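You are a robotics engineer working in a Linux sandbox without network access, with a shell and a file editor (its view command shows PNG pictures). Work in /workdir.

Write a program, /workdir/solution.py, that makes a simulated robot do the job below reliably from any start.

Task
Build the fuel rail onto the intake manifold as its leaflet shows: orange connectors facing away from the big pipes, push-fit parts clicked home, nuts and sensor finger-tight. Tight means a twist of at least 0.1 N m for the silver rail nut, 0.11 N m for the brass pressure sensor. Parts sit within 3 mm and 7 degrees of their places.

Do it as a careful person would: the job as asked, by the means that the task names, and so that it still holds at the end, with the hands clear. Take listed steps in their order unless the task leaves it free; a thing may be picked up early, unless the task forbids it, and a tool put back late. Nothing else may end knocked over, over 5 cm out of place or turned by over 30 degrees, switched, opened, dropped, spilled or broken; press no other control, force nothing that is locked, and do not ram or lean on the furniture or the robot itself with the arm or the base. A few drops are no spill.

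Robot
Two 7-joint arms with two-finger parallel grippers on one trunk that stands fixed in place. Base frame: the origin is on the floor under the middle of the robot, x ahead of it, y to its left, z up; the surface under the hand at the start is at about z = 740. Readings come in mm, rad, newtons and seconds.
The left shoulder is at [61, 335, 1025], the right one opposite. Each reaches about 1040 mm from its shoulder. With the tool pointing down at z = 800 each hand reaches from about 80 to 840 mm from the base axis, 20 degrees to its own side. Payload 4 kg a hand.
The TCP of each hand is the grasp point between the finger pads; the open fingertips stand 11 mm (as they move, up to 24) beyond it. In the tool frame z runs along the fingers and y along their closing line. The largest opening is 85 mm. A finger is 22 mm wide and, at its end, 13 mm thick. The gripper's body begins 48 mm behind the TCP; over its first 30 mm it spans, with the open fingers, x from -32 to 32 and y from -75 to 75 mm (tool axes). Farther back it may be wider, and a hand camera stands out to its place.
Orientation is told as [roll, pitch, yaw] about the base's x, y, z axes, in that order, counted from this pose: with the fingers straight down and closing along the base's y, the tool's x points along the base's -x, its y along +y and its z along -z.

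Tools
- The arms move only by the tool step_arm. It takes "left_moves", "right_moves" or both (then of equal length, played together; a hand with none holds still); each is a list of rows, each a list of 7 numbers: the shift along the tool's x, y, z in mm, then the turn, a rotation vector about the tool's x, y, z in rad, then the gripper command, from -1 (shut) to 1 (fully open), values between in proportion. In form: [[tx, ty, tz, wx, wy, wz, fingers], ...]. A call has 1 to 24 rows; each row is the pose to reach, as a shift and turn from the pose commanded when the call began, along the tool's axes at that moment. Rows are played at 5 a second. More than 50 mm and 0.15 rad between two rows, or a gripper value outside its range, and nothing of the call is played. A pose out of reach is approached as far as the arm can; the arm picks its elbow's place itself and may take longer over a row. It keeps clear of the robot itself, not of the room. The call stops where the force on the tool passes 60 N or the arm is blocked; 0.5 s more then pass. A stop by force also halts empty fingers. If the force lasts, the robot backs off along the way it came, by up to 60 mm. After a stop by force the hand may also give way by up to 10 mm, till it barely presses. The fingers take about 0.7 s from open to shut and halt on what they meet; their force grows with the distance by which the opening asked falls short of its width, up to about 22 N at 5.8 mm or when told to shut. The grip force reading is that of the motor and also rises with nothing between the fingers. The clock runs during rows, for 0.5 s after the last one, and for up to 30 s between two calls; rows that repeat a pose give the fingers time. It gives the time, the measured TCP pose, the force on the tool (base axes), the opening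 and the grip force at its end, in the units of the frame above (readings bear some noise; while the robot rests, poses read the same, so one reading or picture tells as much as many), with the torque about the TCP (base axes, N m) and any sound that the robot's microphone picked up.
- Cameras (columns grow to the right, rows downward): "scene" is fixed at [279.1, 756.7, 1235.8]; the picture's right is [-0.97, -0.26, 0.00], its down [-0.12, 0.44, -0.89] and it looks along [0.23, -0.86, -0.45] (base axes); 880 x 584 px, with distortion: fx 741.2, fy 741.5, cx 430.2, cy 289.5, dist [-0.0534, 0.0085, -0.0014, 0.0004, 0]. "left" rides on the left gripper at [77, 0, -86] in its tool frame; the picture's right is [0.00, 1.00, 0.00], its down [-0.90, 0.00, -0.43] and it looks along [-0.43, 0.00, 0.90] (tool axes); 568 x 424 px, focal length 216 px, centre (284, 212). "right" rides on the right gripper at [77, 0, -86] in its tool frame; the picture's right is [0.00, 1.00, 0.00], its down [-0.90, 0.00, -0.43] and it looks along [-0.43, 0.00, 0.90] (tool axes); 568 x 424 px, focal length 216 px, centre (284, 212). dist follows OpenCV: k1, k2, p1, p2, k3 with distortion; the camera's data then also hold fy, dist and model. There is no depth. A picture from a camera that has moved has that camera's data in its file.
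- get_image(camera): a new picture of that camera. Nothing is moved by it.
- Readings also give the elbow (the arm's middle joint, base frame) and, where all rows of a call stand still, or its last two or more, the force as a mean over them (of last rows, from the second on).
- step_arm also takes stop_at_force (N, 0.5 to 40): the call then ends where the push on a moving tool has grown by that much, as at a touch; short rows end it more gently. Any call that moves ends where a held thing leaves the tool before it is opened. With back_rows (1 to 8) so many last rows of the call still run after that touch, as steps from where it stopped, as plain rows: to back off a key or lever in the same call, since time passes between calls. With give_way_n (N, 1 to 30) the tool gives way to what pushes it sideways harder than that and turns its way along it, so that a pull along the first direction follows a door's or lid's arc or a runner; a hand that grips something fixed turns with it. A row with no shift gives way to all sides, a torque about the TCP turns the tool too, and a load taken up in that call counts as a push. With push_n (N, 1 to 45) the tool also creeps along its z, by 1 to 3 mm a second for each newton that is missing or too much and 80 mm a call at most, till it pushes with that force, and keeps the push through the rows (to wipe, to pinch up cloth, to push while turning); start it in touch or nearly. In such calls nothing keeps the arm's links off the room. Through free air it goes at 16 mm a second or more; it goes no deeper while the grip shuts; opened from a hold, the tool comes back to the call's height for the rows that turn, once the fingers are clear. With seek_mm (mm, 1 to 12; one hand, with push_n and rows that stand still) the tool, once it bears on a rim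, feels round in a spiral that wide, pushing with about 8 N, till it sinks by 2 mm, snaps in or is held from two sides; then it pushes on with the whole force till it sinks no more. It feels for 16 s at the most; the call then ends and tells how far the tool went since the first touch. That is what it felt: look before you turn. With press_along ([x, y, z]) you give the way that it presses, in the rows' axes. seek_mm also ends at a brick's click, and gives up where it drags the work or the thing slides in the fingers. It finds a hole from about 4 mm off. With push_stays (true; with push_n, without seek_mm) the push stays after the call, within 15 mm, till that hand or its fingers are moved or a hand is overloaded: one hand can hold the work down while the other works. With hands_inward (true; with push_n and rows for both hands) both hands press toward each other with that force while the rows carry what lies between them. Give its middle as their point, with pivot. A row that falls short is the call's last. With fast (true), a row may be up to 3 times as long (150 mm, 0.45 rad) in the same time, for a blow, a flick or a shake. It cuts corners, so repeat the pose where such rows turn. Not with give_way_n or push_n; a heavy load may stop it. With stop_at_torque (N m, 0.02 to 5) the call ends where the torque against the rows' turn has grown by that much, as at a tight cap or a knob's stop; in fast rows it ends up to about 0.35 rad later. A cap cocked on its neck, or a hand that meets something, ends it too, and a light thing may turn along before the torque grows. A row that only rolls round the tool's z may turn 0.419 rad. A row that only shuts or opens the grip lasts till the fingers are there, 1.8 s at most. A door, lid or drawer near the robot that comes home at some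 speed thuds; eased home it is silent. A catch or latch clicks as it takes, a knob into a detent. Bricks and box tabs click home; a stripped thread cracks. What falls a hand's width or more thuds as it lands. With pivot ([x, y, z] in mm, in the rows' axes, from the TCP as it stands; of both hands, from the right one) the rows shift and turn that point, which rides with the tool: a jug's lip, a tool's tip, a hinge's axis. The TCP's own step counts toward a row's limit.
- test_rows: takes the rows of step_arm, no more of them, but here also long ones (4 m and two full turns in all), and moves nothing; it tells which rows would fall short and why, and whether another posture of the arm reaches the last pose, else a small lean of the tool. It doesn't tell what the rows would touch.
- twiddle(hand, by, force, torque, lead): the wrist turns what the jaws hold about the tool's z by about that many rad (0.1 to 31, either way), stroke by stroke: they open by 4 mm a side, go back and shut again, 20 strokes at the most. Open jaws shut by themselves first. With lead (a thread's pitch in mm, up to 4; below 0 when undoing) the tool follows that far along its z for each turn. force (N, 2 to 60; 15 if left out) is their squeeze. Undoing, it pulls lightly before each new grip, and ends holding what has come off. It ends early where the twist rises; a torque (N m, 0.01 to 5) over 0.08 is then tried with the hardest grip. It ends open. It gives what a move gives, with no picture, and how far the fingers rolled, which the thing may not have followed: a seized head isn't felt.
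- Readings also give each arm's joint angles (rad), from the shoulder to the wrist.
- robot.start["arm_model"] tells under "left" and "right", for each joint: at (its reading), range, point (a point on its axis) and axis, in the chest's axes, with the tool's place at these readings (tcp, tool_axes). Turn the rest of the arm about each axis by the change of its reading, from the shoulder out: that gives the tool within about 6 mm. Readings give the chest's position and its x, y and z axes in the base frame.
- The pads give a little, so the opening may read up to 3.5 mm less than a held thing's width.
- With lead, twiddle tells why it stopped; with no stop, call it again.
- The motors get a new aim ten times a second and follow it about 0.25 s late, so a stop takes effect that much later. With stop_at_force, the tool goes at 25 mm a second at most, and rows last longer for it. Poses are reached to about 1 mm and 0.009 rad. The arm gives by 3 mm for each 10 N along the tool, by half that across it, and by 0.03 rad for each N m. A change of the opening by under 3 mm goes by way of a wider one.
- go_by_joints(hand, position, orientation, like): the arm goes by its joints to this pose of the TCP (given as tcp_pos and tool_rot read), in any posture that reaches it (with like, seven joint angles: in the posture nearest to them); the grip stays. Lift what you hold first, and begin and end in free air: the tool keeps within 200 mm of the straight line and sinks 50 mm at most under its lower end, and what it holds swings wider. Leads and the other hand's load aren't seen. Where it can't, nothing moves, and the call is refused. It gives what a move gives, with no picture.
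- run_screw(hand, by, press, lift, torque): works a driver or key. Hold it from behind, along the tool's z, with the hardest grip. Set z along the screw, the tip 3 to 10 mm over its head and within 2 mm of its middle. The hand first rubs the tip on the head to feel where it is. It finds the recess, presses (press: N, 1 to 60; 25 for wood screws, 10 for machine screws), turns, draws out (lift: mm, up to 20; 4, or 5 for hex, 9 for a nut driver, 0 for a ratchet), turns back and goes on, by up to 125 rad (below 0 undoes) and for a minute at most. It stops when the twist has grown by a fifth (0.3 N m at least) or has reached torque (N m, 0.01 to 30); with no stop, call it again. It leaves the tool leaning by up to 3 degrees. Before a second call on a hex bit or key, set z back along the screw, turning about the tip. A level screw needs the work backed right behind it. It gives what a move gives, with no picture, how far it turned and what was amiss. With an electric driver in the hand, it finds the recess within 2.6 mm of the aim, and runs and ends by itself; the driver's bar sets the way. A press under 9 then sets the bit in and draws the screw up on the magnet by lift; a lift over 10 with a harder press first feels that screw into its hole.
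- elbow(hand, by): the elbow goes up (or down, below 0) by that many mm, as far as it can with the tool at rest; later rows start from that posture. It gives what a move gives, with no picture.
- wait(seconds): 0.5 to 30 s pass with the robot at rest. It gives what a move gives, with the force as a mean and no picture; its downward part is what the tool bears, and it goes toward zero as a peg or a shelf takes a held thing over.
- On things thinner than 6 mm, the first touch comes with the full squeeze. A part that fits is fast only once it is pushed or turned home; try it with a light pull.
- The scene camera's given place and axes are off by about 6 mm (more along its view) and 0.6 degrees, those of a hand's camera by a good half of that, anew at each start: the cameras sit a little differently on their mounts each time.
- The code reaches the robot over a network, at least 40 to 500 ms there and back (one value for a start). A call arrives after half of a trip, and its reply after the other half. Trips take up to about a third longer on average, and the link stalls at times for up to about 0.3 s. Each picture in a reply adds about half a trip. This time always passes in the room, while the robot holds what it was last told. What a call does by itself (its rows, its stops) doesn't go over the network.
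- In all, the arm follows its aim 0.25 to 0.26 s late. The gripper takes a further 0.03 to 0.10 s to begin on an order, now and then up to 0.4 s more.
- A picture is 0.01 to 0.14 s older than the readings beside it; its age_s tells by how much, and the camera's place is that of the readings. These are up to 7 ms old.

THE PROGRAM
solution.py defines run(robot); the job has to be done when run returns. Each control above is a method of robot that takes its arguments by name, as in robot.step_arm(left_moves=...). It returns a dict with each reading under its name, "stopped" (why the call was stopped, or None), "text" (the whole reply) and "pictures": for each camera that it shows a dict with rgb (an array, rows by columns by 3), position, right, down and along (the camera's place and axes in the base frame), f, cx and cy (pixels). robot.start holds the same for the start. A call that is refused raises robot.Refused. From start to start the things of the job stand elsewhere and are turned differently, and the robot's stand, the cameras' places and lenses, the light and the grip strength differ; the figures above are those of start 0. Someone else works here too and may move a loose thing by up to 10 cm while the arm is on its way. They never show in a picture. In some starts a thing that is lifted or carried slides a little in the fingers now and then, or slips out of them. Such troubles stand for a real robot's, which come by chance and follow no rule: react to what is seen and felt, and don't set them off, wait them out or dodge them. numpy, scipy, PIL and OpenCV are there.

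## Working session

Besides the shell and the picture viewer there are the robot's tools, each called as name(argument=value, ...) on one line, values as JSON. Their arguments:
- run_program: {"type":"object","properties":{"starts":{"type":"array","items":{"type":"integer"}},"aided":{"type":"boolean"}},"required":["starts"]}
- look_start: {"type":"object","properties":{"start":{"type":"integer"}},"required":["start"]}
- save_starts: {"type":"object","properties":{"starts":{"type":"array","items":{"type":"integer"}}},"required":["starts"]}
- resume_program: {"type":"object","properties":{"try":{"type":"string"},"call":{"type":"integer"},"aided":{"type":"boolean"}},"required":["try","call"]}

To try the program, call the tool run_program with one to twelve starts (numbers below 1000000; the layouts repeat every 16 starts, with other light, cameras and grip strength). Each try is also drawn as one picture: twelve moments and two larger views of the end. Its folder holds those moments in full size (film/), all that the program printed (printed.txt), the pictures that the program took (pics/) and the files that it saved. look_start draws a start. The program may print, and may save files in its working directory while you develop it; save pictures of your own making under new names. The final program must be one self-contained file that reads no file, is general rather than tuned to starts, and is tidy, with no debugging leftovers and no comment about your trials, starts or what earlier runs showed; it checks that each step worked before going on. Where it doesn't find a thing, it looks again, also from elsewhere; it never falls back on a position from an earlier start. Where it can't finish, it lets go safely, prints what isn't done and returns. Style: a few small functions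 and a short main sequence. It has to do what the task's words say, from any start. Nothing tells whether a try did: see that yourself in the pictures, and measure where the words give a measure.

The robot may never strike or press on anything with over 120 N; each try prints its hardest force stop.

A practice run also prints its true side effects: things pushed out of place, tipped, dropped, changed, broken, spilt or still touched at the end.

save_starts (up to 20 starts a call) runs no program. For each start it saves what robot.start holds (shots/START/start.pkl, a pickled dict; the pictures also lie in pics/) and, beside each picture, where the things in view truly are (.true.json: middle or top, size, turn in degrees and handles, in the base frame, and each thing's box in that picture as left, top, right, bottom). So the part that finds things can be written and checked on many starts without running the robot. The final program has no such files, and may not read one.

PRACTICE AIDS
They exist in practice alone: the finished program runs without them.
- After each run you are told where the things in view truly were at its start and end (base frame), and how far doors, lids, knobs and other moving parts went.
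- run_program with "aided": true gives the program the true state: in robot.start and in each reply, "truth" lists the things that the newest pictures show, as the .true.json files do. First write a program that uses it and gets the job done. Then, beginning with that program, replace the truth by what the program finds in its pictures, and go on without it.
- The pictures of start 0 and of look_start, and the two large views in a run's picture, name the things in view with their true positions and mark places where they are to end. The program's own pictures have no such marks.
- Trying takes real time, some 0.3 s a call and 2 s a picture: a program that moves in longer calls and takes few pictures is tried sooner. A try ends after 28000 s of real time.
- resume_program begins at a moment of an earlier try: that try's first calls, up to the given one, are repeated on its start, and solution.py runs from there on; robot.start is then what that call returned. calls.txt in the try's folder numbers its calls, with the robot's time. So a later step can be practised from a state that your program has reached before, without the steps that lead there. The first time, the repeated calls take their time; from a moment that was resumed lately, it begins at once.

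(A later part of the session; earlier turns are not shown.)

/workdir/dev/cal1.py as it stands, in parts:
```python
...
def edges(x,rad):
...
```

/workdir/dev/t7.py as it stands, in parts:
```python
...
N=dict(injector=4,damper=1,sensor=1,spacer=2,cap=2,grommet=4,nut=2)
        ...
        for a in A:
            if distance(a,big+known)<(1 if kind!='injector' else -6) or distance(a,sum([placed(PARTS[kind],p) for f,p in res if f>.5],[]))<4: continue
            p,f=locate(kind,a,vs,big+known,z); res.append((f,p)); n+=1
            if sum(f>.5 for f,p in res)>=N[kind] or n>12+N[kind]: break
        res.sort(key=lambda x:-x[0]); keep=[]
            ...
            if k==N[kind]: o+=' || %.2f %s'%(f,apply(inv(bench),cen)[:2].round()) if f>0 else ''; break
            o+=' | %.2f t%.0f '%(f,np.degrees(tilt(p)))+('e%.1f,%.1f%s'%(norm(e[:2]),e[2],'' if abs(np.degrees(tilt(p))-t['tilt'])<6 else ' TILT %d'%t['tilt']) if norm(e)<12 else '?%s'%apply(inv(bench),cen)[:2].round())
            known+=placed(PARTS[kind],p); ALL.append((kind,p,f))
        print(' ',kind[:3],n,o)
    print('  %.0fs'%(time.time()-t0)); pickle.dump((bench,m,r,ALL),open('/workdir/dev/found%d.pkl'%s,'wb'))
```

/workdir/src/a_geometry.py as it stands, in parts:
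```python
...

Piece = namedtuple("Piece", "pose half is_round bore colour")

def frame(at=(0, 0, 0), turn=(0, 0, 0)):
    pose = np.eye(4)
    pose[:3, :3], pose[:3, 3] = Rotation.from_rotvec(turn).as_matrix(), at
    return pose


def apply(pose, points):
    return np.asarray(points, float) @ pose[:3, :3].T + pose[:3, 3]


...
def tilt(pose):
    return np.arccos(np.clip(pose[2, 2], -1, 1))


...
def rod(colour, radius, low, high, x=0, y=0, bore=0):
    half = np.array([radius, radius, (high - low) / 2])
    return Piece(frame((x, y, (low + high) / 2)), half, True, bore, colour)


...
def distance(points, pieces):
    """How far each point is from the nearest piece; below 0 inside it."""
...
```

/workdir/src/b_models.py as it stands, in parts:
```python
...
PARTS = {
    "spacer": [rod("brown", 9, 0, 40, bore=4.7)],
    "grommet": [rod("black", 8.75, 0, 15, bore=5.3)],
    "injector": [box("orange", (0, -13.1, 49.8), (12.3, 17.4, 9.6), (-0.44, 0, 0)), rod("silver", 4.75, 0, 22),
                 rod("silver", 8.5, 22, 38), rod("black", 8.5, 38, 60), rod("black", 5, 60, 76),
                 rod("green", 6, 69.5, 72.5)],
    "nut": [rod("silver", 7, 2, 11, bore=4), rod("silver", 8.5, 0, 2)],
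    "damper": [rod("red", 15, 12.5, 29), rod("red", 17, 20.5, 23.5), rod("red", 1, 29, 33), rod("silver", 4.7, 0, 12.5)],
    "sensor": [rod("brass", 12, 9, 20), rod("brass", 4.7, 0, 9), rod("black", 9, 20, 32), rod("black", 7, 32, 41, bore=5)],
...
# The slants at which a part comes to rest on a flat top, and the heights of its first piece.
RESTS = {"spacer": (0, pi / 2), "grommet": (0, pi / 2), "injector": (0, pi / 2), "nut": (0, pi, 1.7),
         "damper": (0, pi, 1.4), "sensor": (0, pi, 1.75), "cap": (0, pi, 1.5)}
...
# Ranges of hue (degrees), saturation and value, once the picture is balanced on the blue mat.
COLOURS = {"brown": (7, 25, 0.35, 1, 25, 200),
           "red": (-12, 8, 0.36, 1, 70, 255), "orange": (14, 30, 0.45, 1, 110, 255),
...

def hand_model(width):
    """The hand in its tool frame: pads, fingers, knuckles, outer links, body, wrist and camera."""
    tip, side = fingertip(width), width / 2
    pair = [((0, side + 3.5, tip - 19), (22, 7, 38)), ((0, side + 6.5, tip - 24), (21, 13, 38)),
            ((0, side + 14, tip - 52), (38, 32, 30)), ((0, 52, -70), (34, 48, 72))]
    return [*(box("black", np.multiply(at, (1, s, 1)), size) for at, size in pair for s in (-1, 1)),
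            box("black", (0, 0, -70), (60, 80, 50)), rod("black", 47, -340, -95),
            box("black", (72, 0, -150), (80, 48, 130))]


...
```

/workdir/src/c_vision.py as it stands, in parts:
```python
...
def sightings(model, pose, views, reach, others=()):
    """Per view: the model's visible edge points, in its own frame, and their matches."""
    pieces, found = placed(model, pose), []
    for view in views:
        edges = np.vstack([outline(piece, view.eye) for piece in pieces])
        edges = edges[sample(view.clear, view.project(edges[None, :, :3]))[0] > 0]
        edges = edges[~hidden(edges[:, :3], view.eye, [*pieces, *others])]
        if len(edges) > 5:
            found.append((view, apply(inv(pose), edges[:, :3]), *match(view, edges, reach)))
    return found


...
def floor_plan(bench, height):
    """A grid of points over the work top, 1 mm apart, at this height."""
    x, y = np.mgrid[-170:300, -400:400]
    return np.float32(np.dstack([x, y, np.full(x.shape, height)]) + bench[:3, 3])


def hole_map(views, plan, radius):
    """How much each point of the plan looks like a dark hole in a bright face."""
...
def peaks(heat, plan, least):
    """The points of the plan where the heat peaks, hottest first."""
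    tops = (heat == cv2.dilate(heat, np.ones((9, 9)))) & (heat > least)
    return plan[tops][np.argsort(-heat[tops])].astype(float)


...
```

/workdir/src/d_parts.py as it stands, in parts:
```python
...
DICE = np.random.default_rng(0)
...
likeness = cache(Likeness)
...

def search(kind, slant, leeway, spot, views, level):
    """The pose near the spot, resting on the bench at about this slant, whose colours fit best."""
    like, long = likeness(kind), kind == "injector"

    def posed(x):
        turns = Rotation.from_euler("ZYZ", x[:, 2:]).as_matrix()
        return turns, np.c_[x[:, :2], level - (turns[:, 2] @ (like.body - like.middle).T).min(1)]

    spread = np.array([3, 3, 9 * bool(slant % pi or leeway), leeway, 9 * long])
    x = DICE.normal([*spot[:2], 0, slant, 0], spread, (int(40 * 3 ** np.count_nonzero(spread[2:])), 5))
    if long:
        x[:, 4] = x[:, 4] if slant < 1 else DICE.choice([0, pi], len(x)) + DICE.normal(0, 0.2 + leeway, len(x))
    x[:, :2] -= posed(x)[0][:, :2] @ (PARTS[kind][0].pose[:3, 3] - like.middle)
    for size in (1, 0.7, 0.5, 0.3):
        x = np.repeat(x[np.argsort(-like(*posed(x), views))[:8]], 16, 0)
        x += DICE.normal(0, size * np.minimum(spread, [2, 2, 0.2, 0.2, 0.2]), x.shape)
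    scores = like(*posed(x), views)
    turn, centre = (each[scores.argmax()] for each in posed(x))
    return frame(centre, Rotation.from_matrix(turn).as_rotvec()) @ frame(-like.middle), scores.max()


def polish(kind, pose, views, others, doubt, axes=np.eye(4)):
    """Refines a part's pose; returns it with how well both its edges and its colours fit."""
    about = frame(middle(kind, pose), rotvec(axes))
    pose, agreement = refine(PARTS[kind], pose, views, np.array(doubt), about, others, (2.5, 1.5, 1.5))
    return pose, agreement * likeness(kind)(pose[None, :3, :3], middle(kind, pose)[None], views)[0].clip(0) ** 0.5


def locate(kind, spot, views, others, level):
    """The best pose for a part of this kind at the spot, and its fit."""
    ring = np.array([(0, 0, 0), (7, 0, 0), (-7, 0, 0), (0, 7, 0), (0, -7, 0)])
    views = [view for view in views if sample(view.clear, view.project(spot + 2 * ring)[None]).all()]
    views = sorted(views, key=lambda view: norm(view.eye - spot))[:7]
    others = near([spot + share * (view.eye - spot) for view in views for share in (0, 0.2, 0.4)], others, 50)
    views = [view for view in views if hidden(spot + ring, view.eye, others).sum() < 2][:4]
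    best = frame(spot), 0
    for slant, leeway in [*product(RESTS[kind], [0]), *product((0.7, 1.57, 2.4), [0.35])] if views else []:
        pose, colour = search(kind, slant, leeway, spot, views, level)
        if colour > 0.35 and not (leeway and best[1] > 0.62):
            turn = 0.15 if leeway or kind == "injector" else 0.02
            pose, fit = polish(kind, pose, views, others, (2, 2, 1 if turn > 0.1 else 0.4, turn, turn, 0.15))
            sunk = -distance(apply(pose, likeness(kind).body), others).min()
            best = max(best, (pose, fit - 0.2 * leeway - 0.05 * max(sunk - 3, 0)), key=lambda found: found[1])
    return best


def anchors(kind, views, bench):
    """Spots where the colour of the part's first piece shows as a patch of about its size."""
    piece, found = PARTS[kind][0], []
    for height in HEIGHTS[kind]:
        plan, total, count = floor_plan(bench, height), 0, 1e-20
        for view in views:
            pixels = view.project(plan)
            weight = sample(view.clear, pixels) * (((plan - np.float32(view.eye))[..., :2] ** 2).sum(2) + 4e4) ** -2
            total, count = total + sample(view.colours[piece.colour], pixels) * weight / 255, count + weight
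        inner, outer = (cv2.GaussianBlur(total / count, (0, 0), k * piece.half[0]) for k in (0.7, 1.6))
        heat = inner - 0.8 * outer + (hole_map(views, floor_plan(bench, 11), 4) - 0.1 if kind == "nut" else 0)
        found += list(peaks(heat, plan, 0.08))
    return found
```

```bash
cd /workdir && python3 - <<'E'
s=open('src/b_models.py').read()
s=s.replace('''rod("red", 1, 29, 33), rod("silver", 4.7, 0, 12.5)]''','''rod("silver", 4.7, 0, 9.3),
               rod("red", 9, 10, 32)._replace(has_edges=False), rod("red", 3, 9.3, 33)._replace(has_edges=False)]''')
a=s.index('COLOURS ='); b=s.index('def hand_model')
s=s[:a]+'''COLOURS = {"brown": (5, 25, 0.35, 1, 25, 200), "red": (-12, 7, 0.38, 1, 60, 255), "orange": (14, 30, 0.45, 1, 95, 255),
           "brass": (35, 50, 0.32, 1, 40, 255), "yellow": (50, 66, 0.36, 1, 70, 255), "green": (125, 165, 0.4, 1, 40, 255),
           "black": (-180, 180, 0, 1, 0, 92), "silver": (-180, 180, 0, 0.17, 85, 255)}


'''+s[b:]
s=s.replace('"injector": (0, pi / 2), "nut"','"injector": (0, pi / 2), "nut"')
open('src/b_models.py','w').write(s)
s=open('src/a_geometry.py').read()
s=s.replace('"pose half is_round bore colour")','"pose half is_round bore colour has_edges", defaults=[True])')
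open('src/a_geometry.py','w').write(s)
s=open('src/c_vision.py').read()
s=s.replace("for piece in pieces])\n        edges = edges[sample","for piece in pieces if piece.has_edges])\n        edges = edges[sample")
open('src/c_vision.py','w').write(s)
s=open('src/d_parts.py').read()
a=s.index('def search'); b=s.index('def polish')
s=s[:a]+'''def search(kind, spot, views, level):
    """Poses near the spot, resting on the bench, whose colours fit: the best at each slant of rest, and
    the best that lean on something. Each comes with its fit and whether it leans."""
    def posed(x):
        turns = Rotation.from_euler("ZYZ", x[:, 2:]).as_matrix()
        return turns, np.c_[x[:, :2], level - (turns[:, 2] @ (like.body - like.middle).T).min(1)]

    like, long, rests = likeness(kind), kind == "injector", RESTS[kind]
    slants = np.array([*rests, 0.6, 1.25, 1.9, 2.5])
    starts = [(group, yaw, slant, roll) for group, slant in enumerate(slants)
              for yaw in np.arange(0, 2 * pi, 0.45 if long else 0.9) for roll in (0, pi)[:1 + long]]
    group, x = np.array(starts)[:, 0].astype(int), np.c_[np.tile(spot[:2], (len(starts), 1)), np.array(starts)[:, 1:]]
    x[:, :2] -= posed(x)[0][:, :2] @ (PARTS[kind][0].pose[:3, 3] - like.middle)
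    for size, kept in ((1, 5), (0.8, 3), (0.6, 2), (0.5, 2), (0.35, 1), (0.25, 1), (0.15, 1)):
        steps = DICE.normal(0, size * np.array([5, 5, 0.3, 0.3, 0.4 * long]), (16, *x.shape))
        steps[0], steps[:, group < len(rests), 3] = 0, 0
        fits = like(*posed((x + steps).reshape(-1, 5)), views).reshape(16, -1)
        x, fits = (x + steps)[fits.argmax(0), np.arange(len(x))], fits.max(0)
        keep = [k for g in set(group) for k in np.argsort(-fits * (group == g) + 9 * (group != g))[:kept]
                if group[k] == g and fits[k] >= fits.max() - 0.3 * size - 0.1]
        x, fits, group = x[keep], fits[keep], group[keep]
    return [(frame(centre, Rotation.from_matrix(turn).as_rotvec()) @ frame(-like.middle), fit, g >= len(rests))
            for turn, centre, fit, g in zip(*posed(x), fits, group)]


'''+s[b:]
a=s.index('    best = frame(spot), 0'); b=s.index('def anchors')
s=s[:a]+'''    best = frame(spot), 0
    for pose, colours, leans in search(kind, spot, views, level) if views else []:
        if colours > 0.35:
            turn = 0.15 if leans or kind == "injector" else 0.02
            pose, fit = polish(kind, pose, views, others, (2, 2, 1 if turn > 0.1 else 0.4, turn, turn, 0.15))
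            sunk = -distance(apply(pose, likeness(kind).body), others).min()
            best = max(best, (pose, fit - 0.06 * leans - 0.05 * max(sunk - 3, 0)), key=lambda found: found[1])
    return best


'''+s[b:]
s=s.replace('''        inner, outer = (cv2.GaussianBlur(total / count, (0, 0), k * piece.half[0]) for k in (0.7, 1.6))
        heat = inner - 0.8 * outer + (hole_map(views, floor_plan(bench, 11), 4) - 0.1 if kind == "nut" else 0)
''','''        heat, wide = (cv2.GaussianBlur(total / count, (0, 0), k * piece.half[0]) for k in (0.7, 1.6))
        if piece.colour in ("black", "silver"):
            heat += 0.6 * hole_map(views, floor_plan(bench, 11), 4) * (kind == "nut") - 0.8 * wide - 0.05
''')
s=s.replace("peaks(heat, plan, 0.08)","peaks(heat, plan, 0.05)")
open('src/d_parts.py','w').write(s)
s=open('dev/t7.py').read()
s=s.replace("sum(f>.5 for f,p in res)","sum(f>.42 for f,p in res)").replace("if f>.5],[]))<4","if f>.35],[]))<6").replace("'' if abs(np.degrees(tilt(p))-t['tilt'])<6","'' if abs(np.degrees(tilt(p))-t['tilt'])<6 or kind in('spacer','grommet') and abs(180-np.degrees(tilt(p))-t['tilt'])<6")
s=s.replace("        print(' ',kind[:3],n,o)","        if re.search(r'TILT|e[2-9]\\.|\\| 0\\.[0-3]\\d t',o) or n>N[kind]+3 or '?' in o and kind not in('nut','cap') or len(keep)<N[kind]: print(' ',kind[:3],n,o)")
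open('dev/t7.py','w').write(s)
E
cat > dev/all7.sh <<'E'
python3 dev/t7.py 0 1 2 3 4 5 6 7 > /tmp/o1 2>&1 & python3 dev/t7.py 8 9 10 11 12 13 14 15 > /tmp/o2 2>&1; wait; cat /tmp/o1 /tmp/o2 | tr '\n' '~' | sed -E 's/~  ([0-9]+s)~/ (\1)~/g' | tr '~' '\n'
E
bash dev/all7.sh
```

```text
START 0 (32s)
START 1
  inj 15  | 0.61 t89 e0.6,-0.4 | 0.61 t89 e0.1,-0.7 | 0.59 t90 e1.5,-1.6 | 0.41 t4 ?[30. 81.] || 0.12 [-89. 257.] (46s)
START 2
  inj 10  | 0.56 t89 e0.5,-0.1 | 0.53 t91 e1.0,0.4 | 0.45 t90 e1.4,3.2 | 0.17 t86 ?[ 34. 272.] || 0.17 [ 34. 250.]
  sen 14  | 0.39 t3 e0.5,0.7 || 0.14 [23. -5.]
  spa 15  | 0.47 t178 e1.0,0.0 | 0.30 t2 e3.9,-0.0 || 0.21 [ 48. 263.]
  nut 15  | 0.72 t0 e0.0,0.2 | 0.38 t164 ?[ 35. 247.] || 0.34 [ 184. -155.] (60s)
START 3
  sen 5  | 0.56 t1 e0.8,0.1 || 0.12 [ 220. -317.] (29s)
START 4
  inj 17  | 0.59 t89 e1.1,-0.7 | 0.49 t91 e0.8,0.4 | 0.42 t90 e1.0,4.2 | 0.17 t60 e7.3,8.8 TILT 69 || 0.11 [174. 231.]
  sen 14  | 0.05 t0 ?[ 251. -364.] || 0.05 [ 217. -321.]
  nut 15  | 0.69 t1 e0.6,-0.1 | 0.33 t97 ?[ 185. -158.] || 0.28 [231. 175.] (58s)
START 5
  sen 14  | 0.31 t30 ?[ 172. -287.] || 0.13 [ 226. -317.]
  spa 15  | 0.57 t1 e0.6,-0.3 | 0.19 t1 e6.6,-0.1 || 0.13 [-76. -59.] (38s)
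START 6
  inj 14  | 0.56 t89 e0.7,0.1 | 0.54 t89 e0.3,-0.3 | 0.53 t89 e0.4,-0.4 | 0.24 t108 ?[-110.   85.] || 0.05 [-41.  84.]
  dam 1  | 0.41 t36 e2.0,-5.0 TILT 180
  sen 14  | 0.37 t1 e1.2,-0.0 || 0.10 [274. -73.]
  spa 15  | 0.51 t1 e0.9,-0.4 | 0.41 t1 e0.2,-0.4 || 0.14 [-125.   93.] (45s)
START 7
  inj 14  | 0.63 t88 e0.5,0.1 | 0.62 t96 e0.9,-0.7 | 0.59 t90 e0.5,0.0 | 0.21 t110 ?[-76. 295.] || 0.20 [-75. 293.]
  sen 12  | 0.61 t0 e0.4,0.1 || 0.13 [ 233. -323.]
  nut 10  | 0.66 t0 ?[  -5. -208.] | 0.43 t97 ?[-88. 310.] || 0.28 [185. 155.] (39s)
START 8
  inj 11  | 0.63 t89 e0.4,-0.2 | 0.60 t89 e0.5,-0.0 | 0.47 t89 e0.9,-0.1 | 0.36 t89 e2.7,3.1 || 0.15 [-66. 134.]
  dam 1  | 0.31 t79 e0.6,1.0
  sen 5  | 0.43 t1 e2.4,0.1 || 0.04 [  72. -337.] (49s)
START 9
  inj 10  | 0.65 t79 e0.1,3.2 | 0.61 t89 e0.1,-0.4 | 0.54 t89 e0.4,-0.5 | 0.15 t91 e5.0,3.6
  dam 1  | 0.46 t44 e7.9,-5.1 TILT 113
  sen 12  | 0.58 t1 e0.2,0.5 || 0.12 [ -83. -336.] (43s)
START 10
  inj 13  | 0.71 t87 e2.6,-5.1 | 0.70 t88 e0.8,-0.5 | 0.65 t88 e0.3,-0.8 | 0.39 t89 e0.6,0.2 || 0.08 [-119.  238.]
  sen 14  | 0.23 t101 ?[  1. 338.] || 0.19 [  47. -225.] (45s)
START 11
  inj 12  | 0.60 t90 e0.7,-0.2 | 0.54 t89 e0.4,0.3 | 0.45 t90 e3.5,6.7 | 0.38 t3 e4.3,-3.3 || 0.16 [  63. -230.]
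  sen 14  | 0.40 t2 e1.4,0.8 || 0.09 [ 220. -317.] (47s)
START 12
  inj 12  | 0.63 t93 e0.2,-0.2 | 0.55 t89 e0.2,-0.5 | 0.55 t89 e1.6,3.0 | 0.38 t91 e0.4,3.6 || 0.15 [ -37. -147.]
  sen 14  | 0.16 t100 ?[-128. -281.] || 0.08 [ -79. -334.]
  spa 15  | 0.52 t1 e1.0,-0.9 | 0.19 t1 e4.8,-0.4
  cap 2  | 0.70 t1 ?[-67. -75.] | 0.00 t0 ?[  14. -149.] (47s)
START 13
  inj 4  | 0.63 t90 e0.4,0.2 | 0.59 t88 e0.6,0.5 | 0.56 t89 e0.6,2.1 | 0.45 t88 e2.2,3.9 (25s)
START 14
  sen 14  | 0.06 t50 ?[269. 118.] || 0.01 [ -72. -338.]
  spa 15  | 0.53 t1 e0.8,-0.1 | 0.31 t177 e3.0,0.7 || 0.11 [-54. 161.]
  cap 2  | 0.75 t1 ?[  85. -211.] | 0.00 t0 ?[-39.  40.] (36s)
START 15
  sen 8  | 0.52 t1 e0.4,-0.6 || 0.11 [  58. -270.]
  spa 15  | 0.44 t180 e0.1,-0.5 | 0.36 t1 e0.3,-0.2 || 0.05 [-43.  -7.]
  gro 17  | 0.77 t1 e0.5,-0.3 | 0.72 t2 e0.3,-0.0 | 0.69 t1 e0.2,-0.4 | 0.29 t32 ?[ -73. -403.] || 0.27 [ 258. -168.] (32s)
```

```bash
cd /workdir; ls; ls src dev; wc -l src/*
```

```text
dev
dump.py
lg.sh
mk.sh
pics
runs
shots
show.py
solution.py
src
start0
dev:
all7.sh
arm.py
base.py
big.pkl
cachebig.py
cal0.py
cal1.py
cal2.py
found0.pkl
found1.pkl
found10.pkl
found11.pkl
found12.pkl
found13.pkl
found14.pkl
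found15.pkl
found2.pkl
found3.pkl
found4.pkl
found5.pkl
found6.pkl
found7.pkl
found8.pkl
found9.pkl
geo.py
lib.py
m1.py
m2.py
ortho.py
t1.py
t10.py
t11.py
t12.py
t2.py
t3.py
t4.py
t5.py
t6.py
t7.py
t8.py
t9.py
x0.py
x1.py
x2.py
x3.py
x4.py
x5.py
x6.py

src:
a_geometry.py
b_models.py
c_vision.py
d_parts.py
dev_log.py
e_arm.py
  158 src/a_geometry.py
   67 src/b_models.py
  170 src/c_vision.py
  104 src/d_parts.py
   13 src/dev_log.py
   74 src/e_arm.py
  586 total
```

```bash
cd /workdir; cat src/a_geometry.py src/b_models.py
```

```text
"""Builds the fuel rail onto the intake manifold, as its leaflet shows.

Lengths are in mm, angles in rad, and a pose is a 4 x 4 matrix in the base frame. Every thing is a
list of rods and boxes, which serves to find it in the hand cameras and to keep the hands off it.
"""
from collections import namedtuple
from functools import cache
from itertools import product

import cv2
import numpy as np
from numpy import pi
from numpy.linalg import inv, norm
from scipy.optimize import least_squares
from scipy.spatial.transform import Rotation


class Trouble(Exception):
    """A step did not work out."""


# ---------------------------------------------------------------- poses and solids

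Piece = namedtuple("Piece", "pose half is_round bore colour has_edges", defaults=[True])


def frame(at=(0, 0, 0), turn=(0, 0, 0)):
    pose = np.eye(4)
    pose[:3, :3], pose[:3, 3] = Rotation.from_rotvec(turn).as_matrix(), at
    return pose


def apply(pose, points):
    return np.asarray(points, float) @ pose[:3, :3].T + pose[:3, 3]


def raised(pose, by):
    return frame((0, 0, by)) @ pose


def rotvec(pose):
    return Rotation.from_matrix(pose[:3, :3]).as_rotvec()


def tilt(pose):
    return np.arccos(np.clip(pose[2, 2], -1, 1))


def wrap(angle):
    return (angle + pi) % (2 * pi) - pi


def rod(colour, radius, low, high, x=0, y=0, bore=0):
    half = np.array([radius, radius, (high - low) / 2])
    return Piece(frame((x, y, (low + high) / 2)), half, True, bore, colour)


def box(colour, at, size, turn=(0, 0, 0)):
    return Piece(frame(at, turn), np.array(size) / 2, False, 0, colour)


def block(x0, x1, y0, y1, top):
    return box("", ((x0 + x1) / 2, (y0 + y1) / 2, top / 2), (x1 - x0, y1 - y0, top))


def placed(model, pose):
    return [piece._replace(pose=pose @ piece.pose) for piece in model]


def distance(points, pieces):
    """How far each point is from the nearest piece; below 0 inside it."""
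    least = np.full(points.shape[:-1], 1e3)
    for piece in pieces:
        local = (points - piece.pose[:3, 3]) @ piece.pose[:3, :3]
        out = abs(local) - piece.half
        if piece.is_round:
            out = np.stack([norm(local[..., :2], axis=-1) - piece.half[0], out[..., 2]], -1)
        least = np.minimum(least, norm(np.maximum(out, 0), axis=-1) + np.minimum(out.max(-1), 0))
    return least


def near(points, pieces, reach):
    """The pieces within reach of any of the points."""
    return [piece for piece in pieces if distance(np.asarray(points), [piece]).min() < reach]


def hidden(points, eye, pieces):
    """Which points have a piece between them and the eye."""
    hit = np.zeros(len(points), bool)
    for piece in pieces:
        back, half = inv(piece.pose), piece.half - 0.15
        start = apply(back, points)
        ray = apply(back, eye) - start + 1e-9
        ends = np.stack([(-half - start) / ray, (half - start) / ray])
        enter, leave = ends.min(0).max(1), ends.max(0).min(1)
        if piece.is_round:
            span = (ray[:, :2] ** 2).sum(1)
            nearest = -(start[:, :2] * ray[:, :2]).sum(1) / span
            chord = nearest ** 2 - ((start[:, :2] ** 2).sum(1) - half[0] ** 2) / span
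            chord = np.sqrt(np.maximum(chord, 0))
            enter, leave = np.maximum(enter, nearest - chord), np.minimum(leave, nearest + chord)
        hit |= np.maximum(enter, 0) < np.minimum(leave, 1)
    return hit


def skin(pieces, gap):
    """Points all over the pieces, about `gap` apart; each with its normal and its piece's number."""
    def spread(low, high):
        return np.linspace(low, high, int((high - low) / gap) + 2)

    found = []
    for number, piece in enumerate(pieces):
        x, y, z = piece.half
        if piece.is_round:
            circles = [(x, h, 0) for h in spread(-z, z)]
            circles += [(r, s * z, s) for r in spread(piece.bore, x)[:-1] for s in (-1, 1)]
            faces = [(r * np.cos(a), r * np.sin(a), h, np.cos(a) * (not s), np.sin(a) * (not s), s)
                     for r, h, s in circles for a in spread(-pi * r, pi * r)[1:] / max(r, 1)]
        else:
            faces = [(*point, *(np.eye(3)[k] * np.sign(point[k])))
                     for point in product(spread(-x, x), spread(-y, y), spread(-z, z))
                     for k in range(3) if abs(point[k]) == piece.half[k]]
        faces = np.array(faces)
        found.append(np.c_[apply(piece.pose, faces[:, :3]), faces[:, 3:] @ piece.pose[:3, :3].T, [number] * len(faces)])
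    found = np.vstack(found)
    return found[distance(found[:, :3], pieces) > -0.1]


def line(start, end):
    """Points along an edge, each with the edge's direction."""
    length = norm(end - start)
    count = int(np.clip(length / 2.3, 2, 40))
    points = start + np.outer((np.arange(count) + 0.5) / count, end - start)
    return np.c_[points, np.tile((end - start) / length, (count, 1))]


def ring(radius, height):
    angle = np.linspace(0, 2 * pi, int(np.clip(radius * 4, 4, 36)), endpoint=False)
    c, s = np.cos(angle), np.sin(angle)
    return np.c_[radius * c, radius * s, height + 0 * c, -s, c, 0 * c]


def outline(piece, eye):
    """The edges of a piece as they would show from the eye."""
    radius, _, half = piece.half
    if piece.is_round:
        x, y, _ = apply(inv(piece.pose), eye)
        edges = [ring(r, z) for r in (radius, piece.bore) if r for z in (-half, half)]
        for angle in np.arctan2(y, x) + np.arccos(min(1, radius / np.hypot(x, y))) * np.array([-1, 1]):
            top = np.array([radius * np.cos(angle), radius * np.sin(angle), half])
            edges.append(line(top * [1, 1, -1], top))
    else:
        edges = [line(np.roll([-1, a, b], k) * piece.half, np.roll([1, a, b], k) * piece.half)
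                 for k, a, b in product(range(3), (-1, 1), (-1, 1))]
    edges = np.vstack(edges)
    return np.c_[apply(piece.pose, edges[:, :3]), edges[:, 3:] @ piece.pose[:3, :3].T]


# ---------------------------------------------------------------- the things

# The manifold's and the rail's x runs along them, their y towards the big pipes.
BOSSES, STUDS, NIPPLES, STUD_Y, PORT_X = (-144, -48, 48, 144), (-96, 96), (-152, 152), 34, 38
MANIFOLD = [box("silver", (0, 26, 4), (368, 88, 8)),
            *(rod("silver", 14, 8, 28, x, bore=9.7) for x in BOSSES),
            *(rod("silver", 22, 8, 52, x, 42, bore=18) for x in BOSSES),
            *(rod("silver", 9.5, 8, 65, x, STUD_Y) for x in STUDS),
            *(rod("silver", 4, 65, 125, x, STUD_Y) for x in STUDS)]
RAIL = [*placed([rod("silver", 10, -167, 167)], frame(turn=(0, pi / 2, 0))),
        *(rod("silver", 10.7, -22, -6, x) for x in BOSSES),
        *(rod("silver", 10, 5, 20, x, bore=5.6) for x in (-PORT_X, PORT_X)),
        *(rod("silver", 3.9, 8, 30, x) for x in NIPPLES),
        *(box("silver", (x, 23, 8), (22, 46, 3.4)) for x in STUDS),
        *(rod("silver", 4.5, 9.5, 9.8, x, STUD_Y) for x in STUDS)]
# The bench's frame lies on its top, under the rack, with x towards the wall.
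RACK_HOLES, RACK_TOP = (-85.2, -25.3, 27.8, 77.8, 127.8, 177.8), 27
RACK = [rod("silver", 5.5, RACK_TOP - 0.1, RACK_TOP, 0, y) for y in RACK_HOLES]
# Rack, rail stand, ledge and leaflets; then the kit of the stations to the left and to the right.
FIXTURES = [block(-14, 14, -111, 201, RACK_TOP), block(178, 202, -167, 173, 4),
            *(rod("", 6, 4, 24, 190, y) for y in (-141, 147)), *(rod("", 4, 4, 40, 210, y) for y in (-93, 99)),
            *(block(202, 218, y - 10, y + 10, 4) for y in (-93, 99)),
            block(285, 400, -700, 700, 81), box("", (420, 0, 220), (100, 1400, 400), (0, 0.4, 0)),
            rod("", 23, 0, 14, 89, 305), rod("", 13, 0, 17, 0, 308), rod("", 6, 0, 20, -66, 308),
            block(-80, -49, 368, 600, 45), rod("", 55, 0, 55, 100, 450),
            block(88, 211, -280, -252, 35), rod("", 7, 35, 85, 110, -266), rod("", 10, 35, 132, 187, -266),
            block(66, 237, -520, -318, 10), block(78, 230, -500, -337, 79), block(137, 163, -337, -316, 36),
            block(100, 235, -480, -370, 210), *(rod("", 14, 0, 44, 2, y) for y in (-267, -320, -374)),
            *(rod("", 7, 0, 12, -74, y) for y in (-266, -312, -359))]

# A small part's z runs from its foot to its top, as it sits when fitted.
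PARTS = {
    "spacer": [rod("brown", 9, 0, 40, bore=4.7)],
    "grommet": [rod("black", 8.75, 0, 15, bore=5.3)],
    "injector": [box("orange", (0, -13.1, 49.8), (12.3, 17.4, 9.6), (-0.44, 0, 0)), rod("silver", 4.75, 0, 22),
                 rod("silver", 8.5, 22, 38), rod("black", 8.5, 38, 60), rod("black", 5, 60, 76),
                 rod("green", 6, 69.5, 72.5)],
    "nut": [rod("silver", 7, 2, 11, bore=4), rod("silver", 8.5, 0, 2)],
    "damper": [rod("red", 15, 12.5, 29), rod("red", 17, 20.5, 23.5), rod("silver", 4.7, 0, 9.3),
               rod("red", 9, 10, 32)._replace(has_edges=False), rod("red", 3, 9.3, 33)._replace(has_edges=False)],
    "sensor": [rod("brass", 12, 9, 20), rod("brass", 4.7, 0, 9), rod("black", 9, 20, 32), rod("black", 7, 32, 41, bore=5)],
    "cap": [rod("yellow", 8, 16, 18), rod("yellow", 6.5, 0, 16, bore=4)]}
# The slants at which a part comes to rest on a flat top, and the heights of its first piece.
RESTS = {"spacer": (0, pi / 2), "grommet": (0, pi / 2), "injector": (0, pi / 2), "nut": (0, pi, 1.7),
         "damper": (0, pi, 1.4), "sensor": (0, pi, 1.75), "cap": (0, pi, 1.5)}
HEIGHTS = {"spacer": [25], "grommet": [10], "injector": [11, 53], "nut": [8], "damper": [20], "sensor": [16], "cap": [12]}
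# Ranges of hue (degrees), saturation and value, once the picture is balanced on the blue mat.
COLOURS = {"brown": (5, 25, 0.35, 1, 25, 200), "red": (-12, 7, 0.38, 1, 60, 255), "orange": (14, 30, 0.45, 1, 95, 255),
           "brass": (35, 50, 0.32, 1, 40, 255), "yellow": (50, 66, 0.36, 1, 70, 255), "green": (125, 165, 0.4, 1, 40, 255),
           "black": (-180, 180, 0, 1, 0, 92), "silver": (-180, 180, 0, 0.17, 85, 255)}


def hand_model(width):
    """The hand in its tool frame: pads, fingers, knuckles, outer links, body, wrist and camera."""
    tip, side = fingertip(width), width / 2
    pair = [((0, side + 3.5, tip - 19), (22, 7, 38)), ((0, side + 6.5, tip - 24), (21, 13, 38)),
            ((0, side + 14, tip - 52), (38, 32, 30)), ((0, 52, -70), (34, 48, 72))]
    return [*(box("black", np.multiply(at, (1, s, 1)), size) for at, size in pair for s in (-1, 1)),
            box("black", (0, 0, -70), (60, 80, 50)), rod("black", 47, -340, -95),
            box("black", (72, 0, -150), (80, 48, 130))]


def fingertip(width):
    """How far the fingertips stand beyond the TCP at this opening."""
    return 24 - 0.93 * (57 - np.sqrt(57 ** 2 - (width / 2 - 5) ** 2))
```

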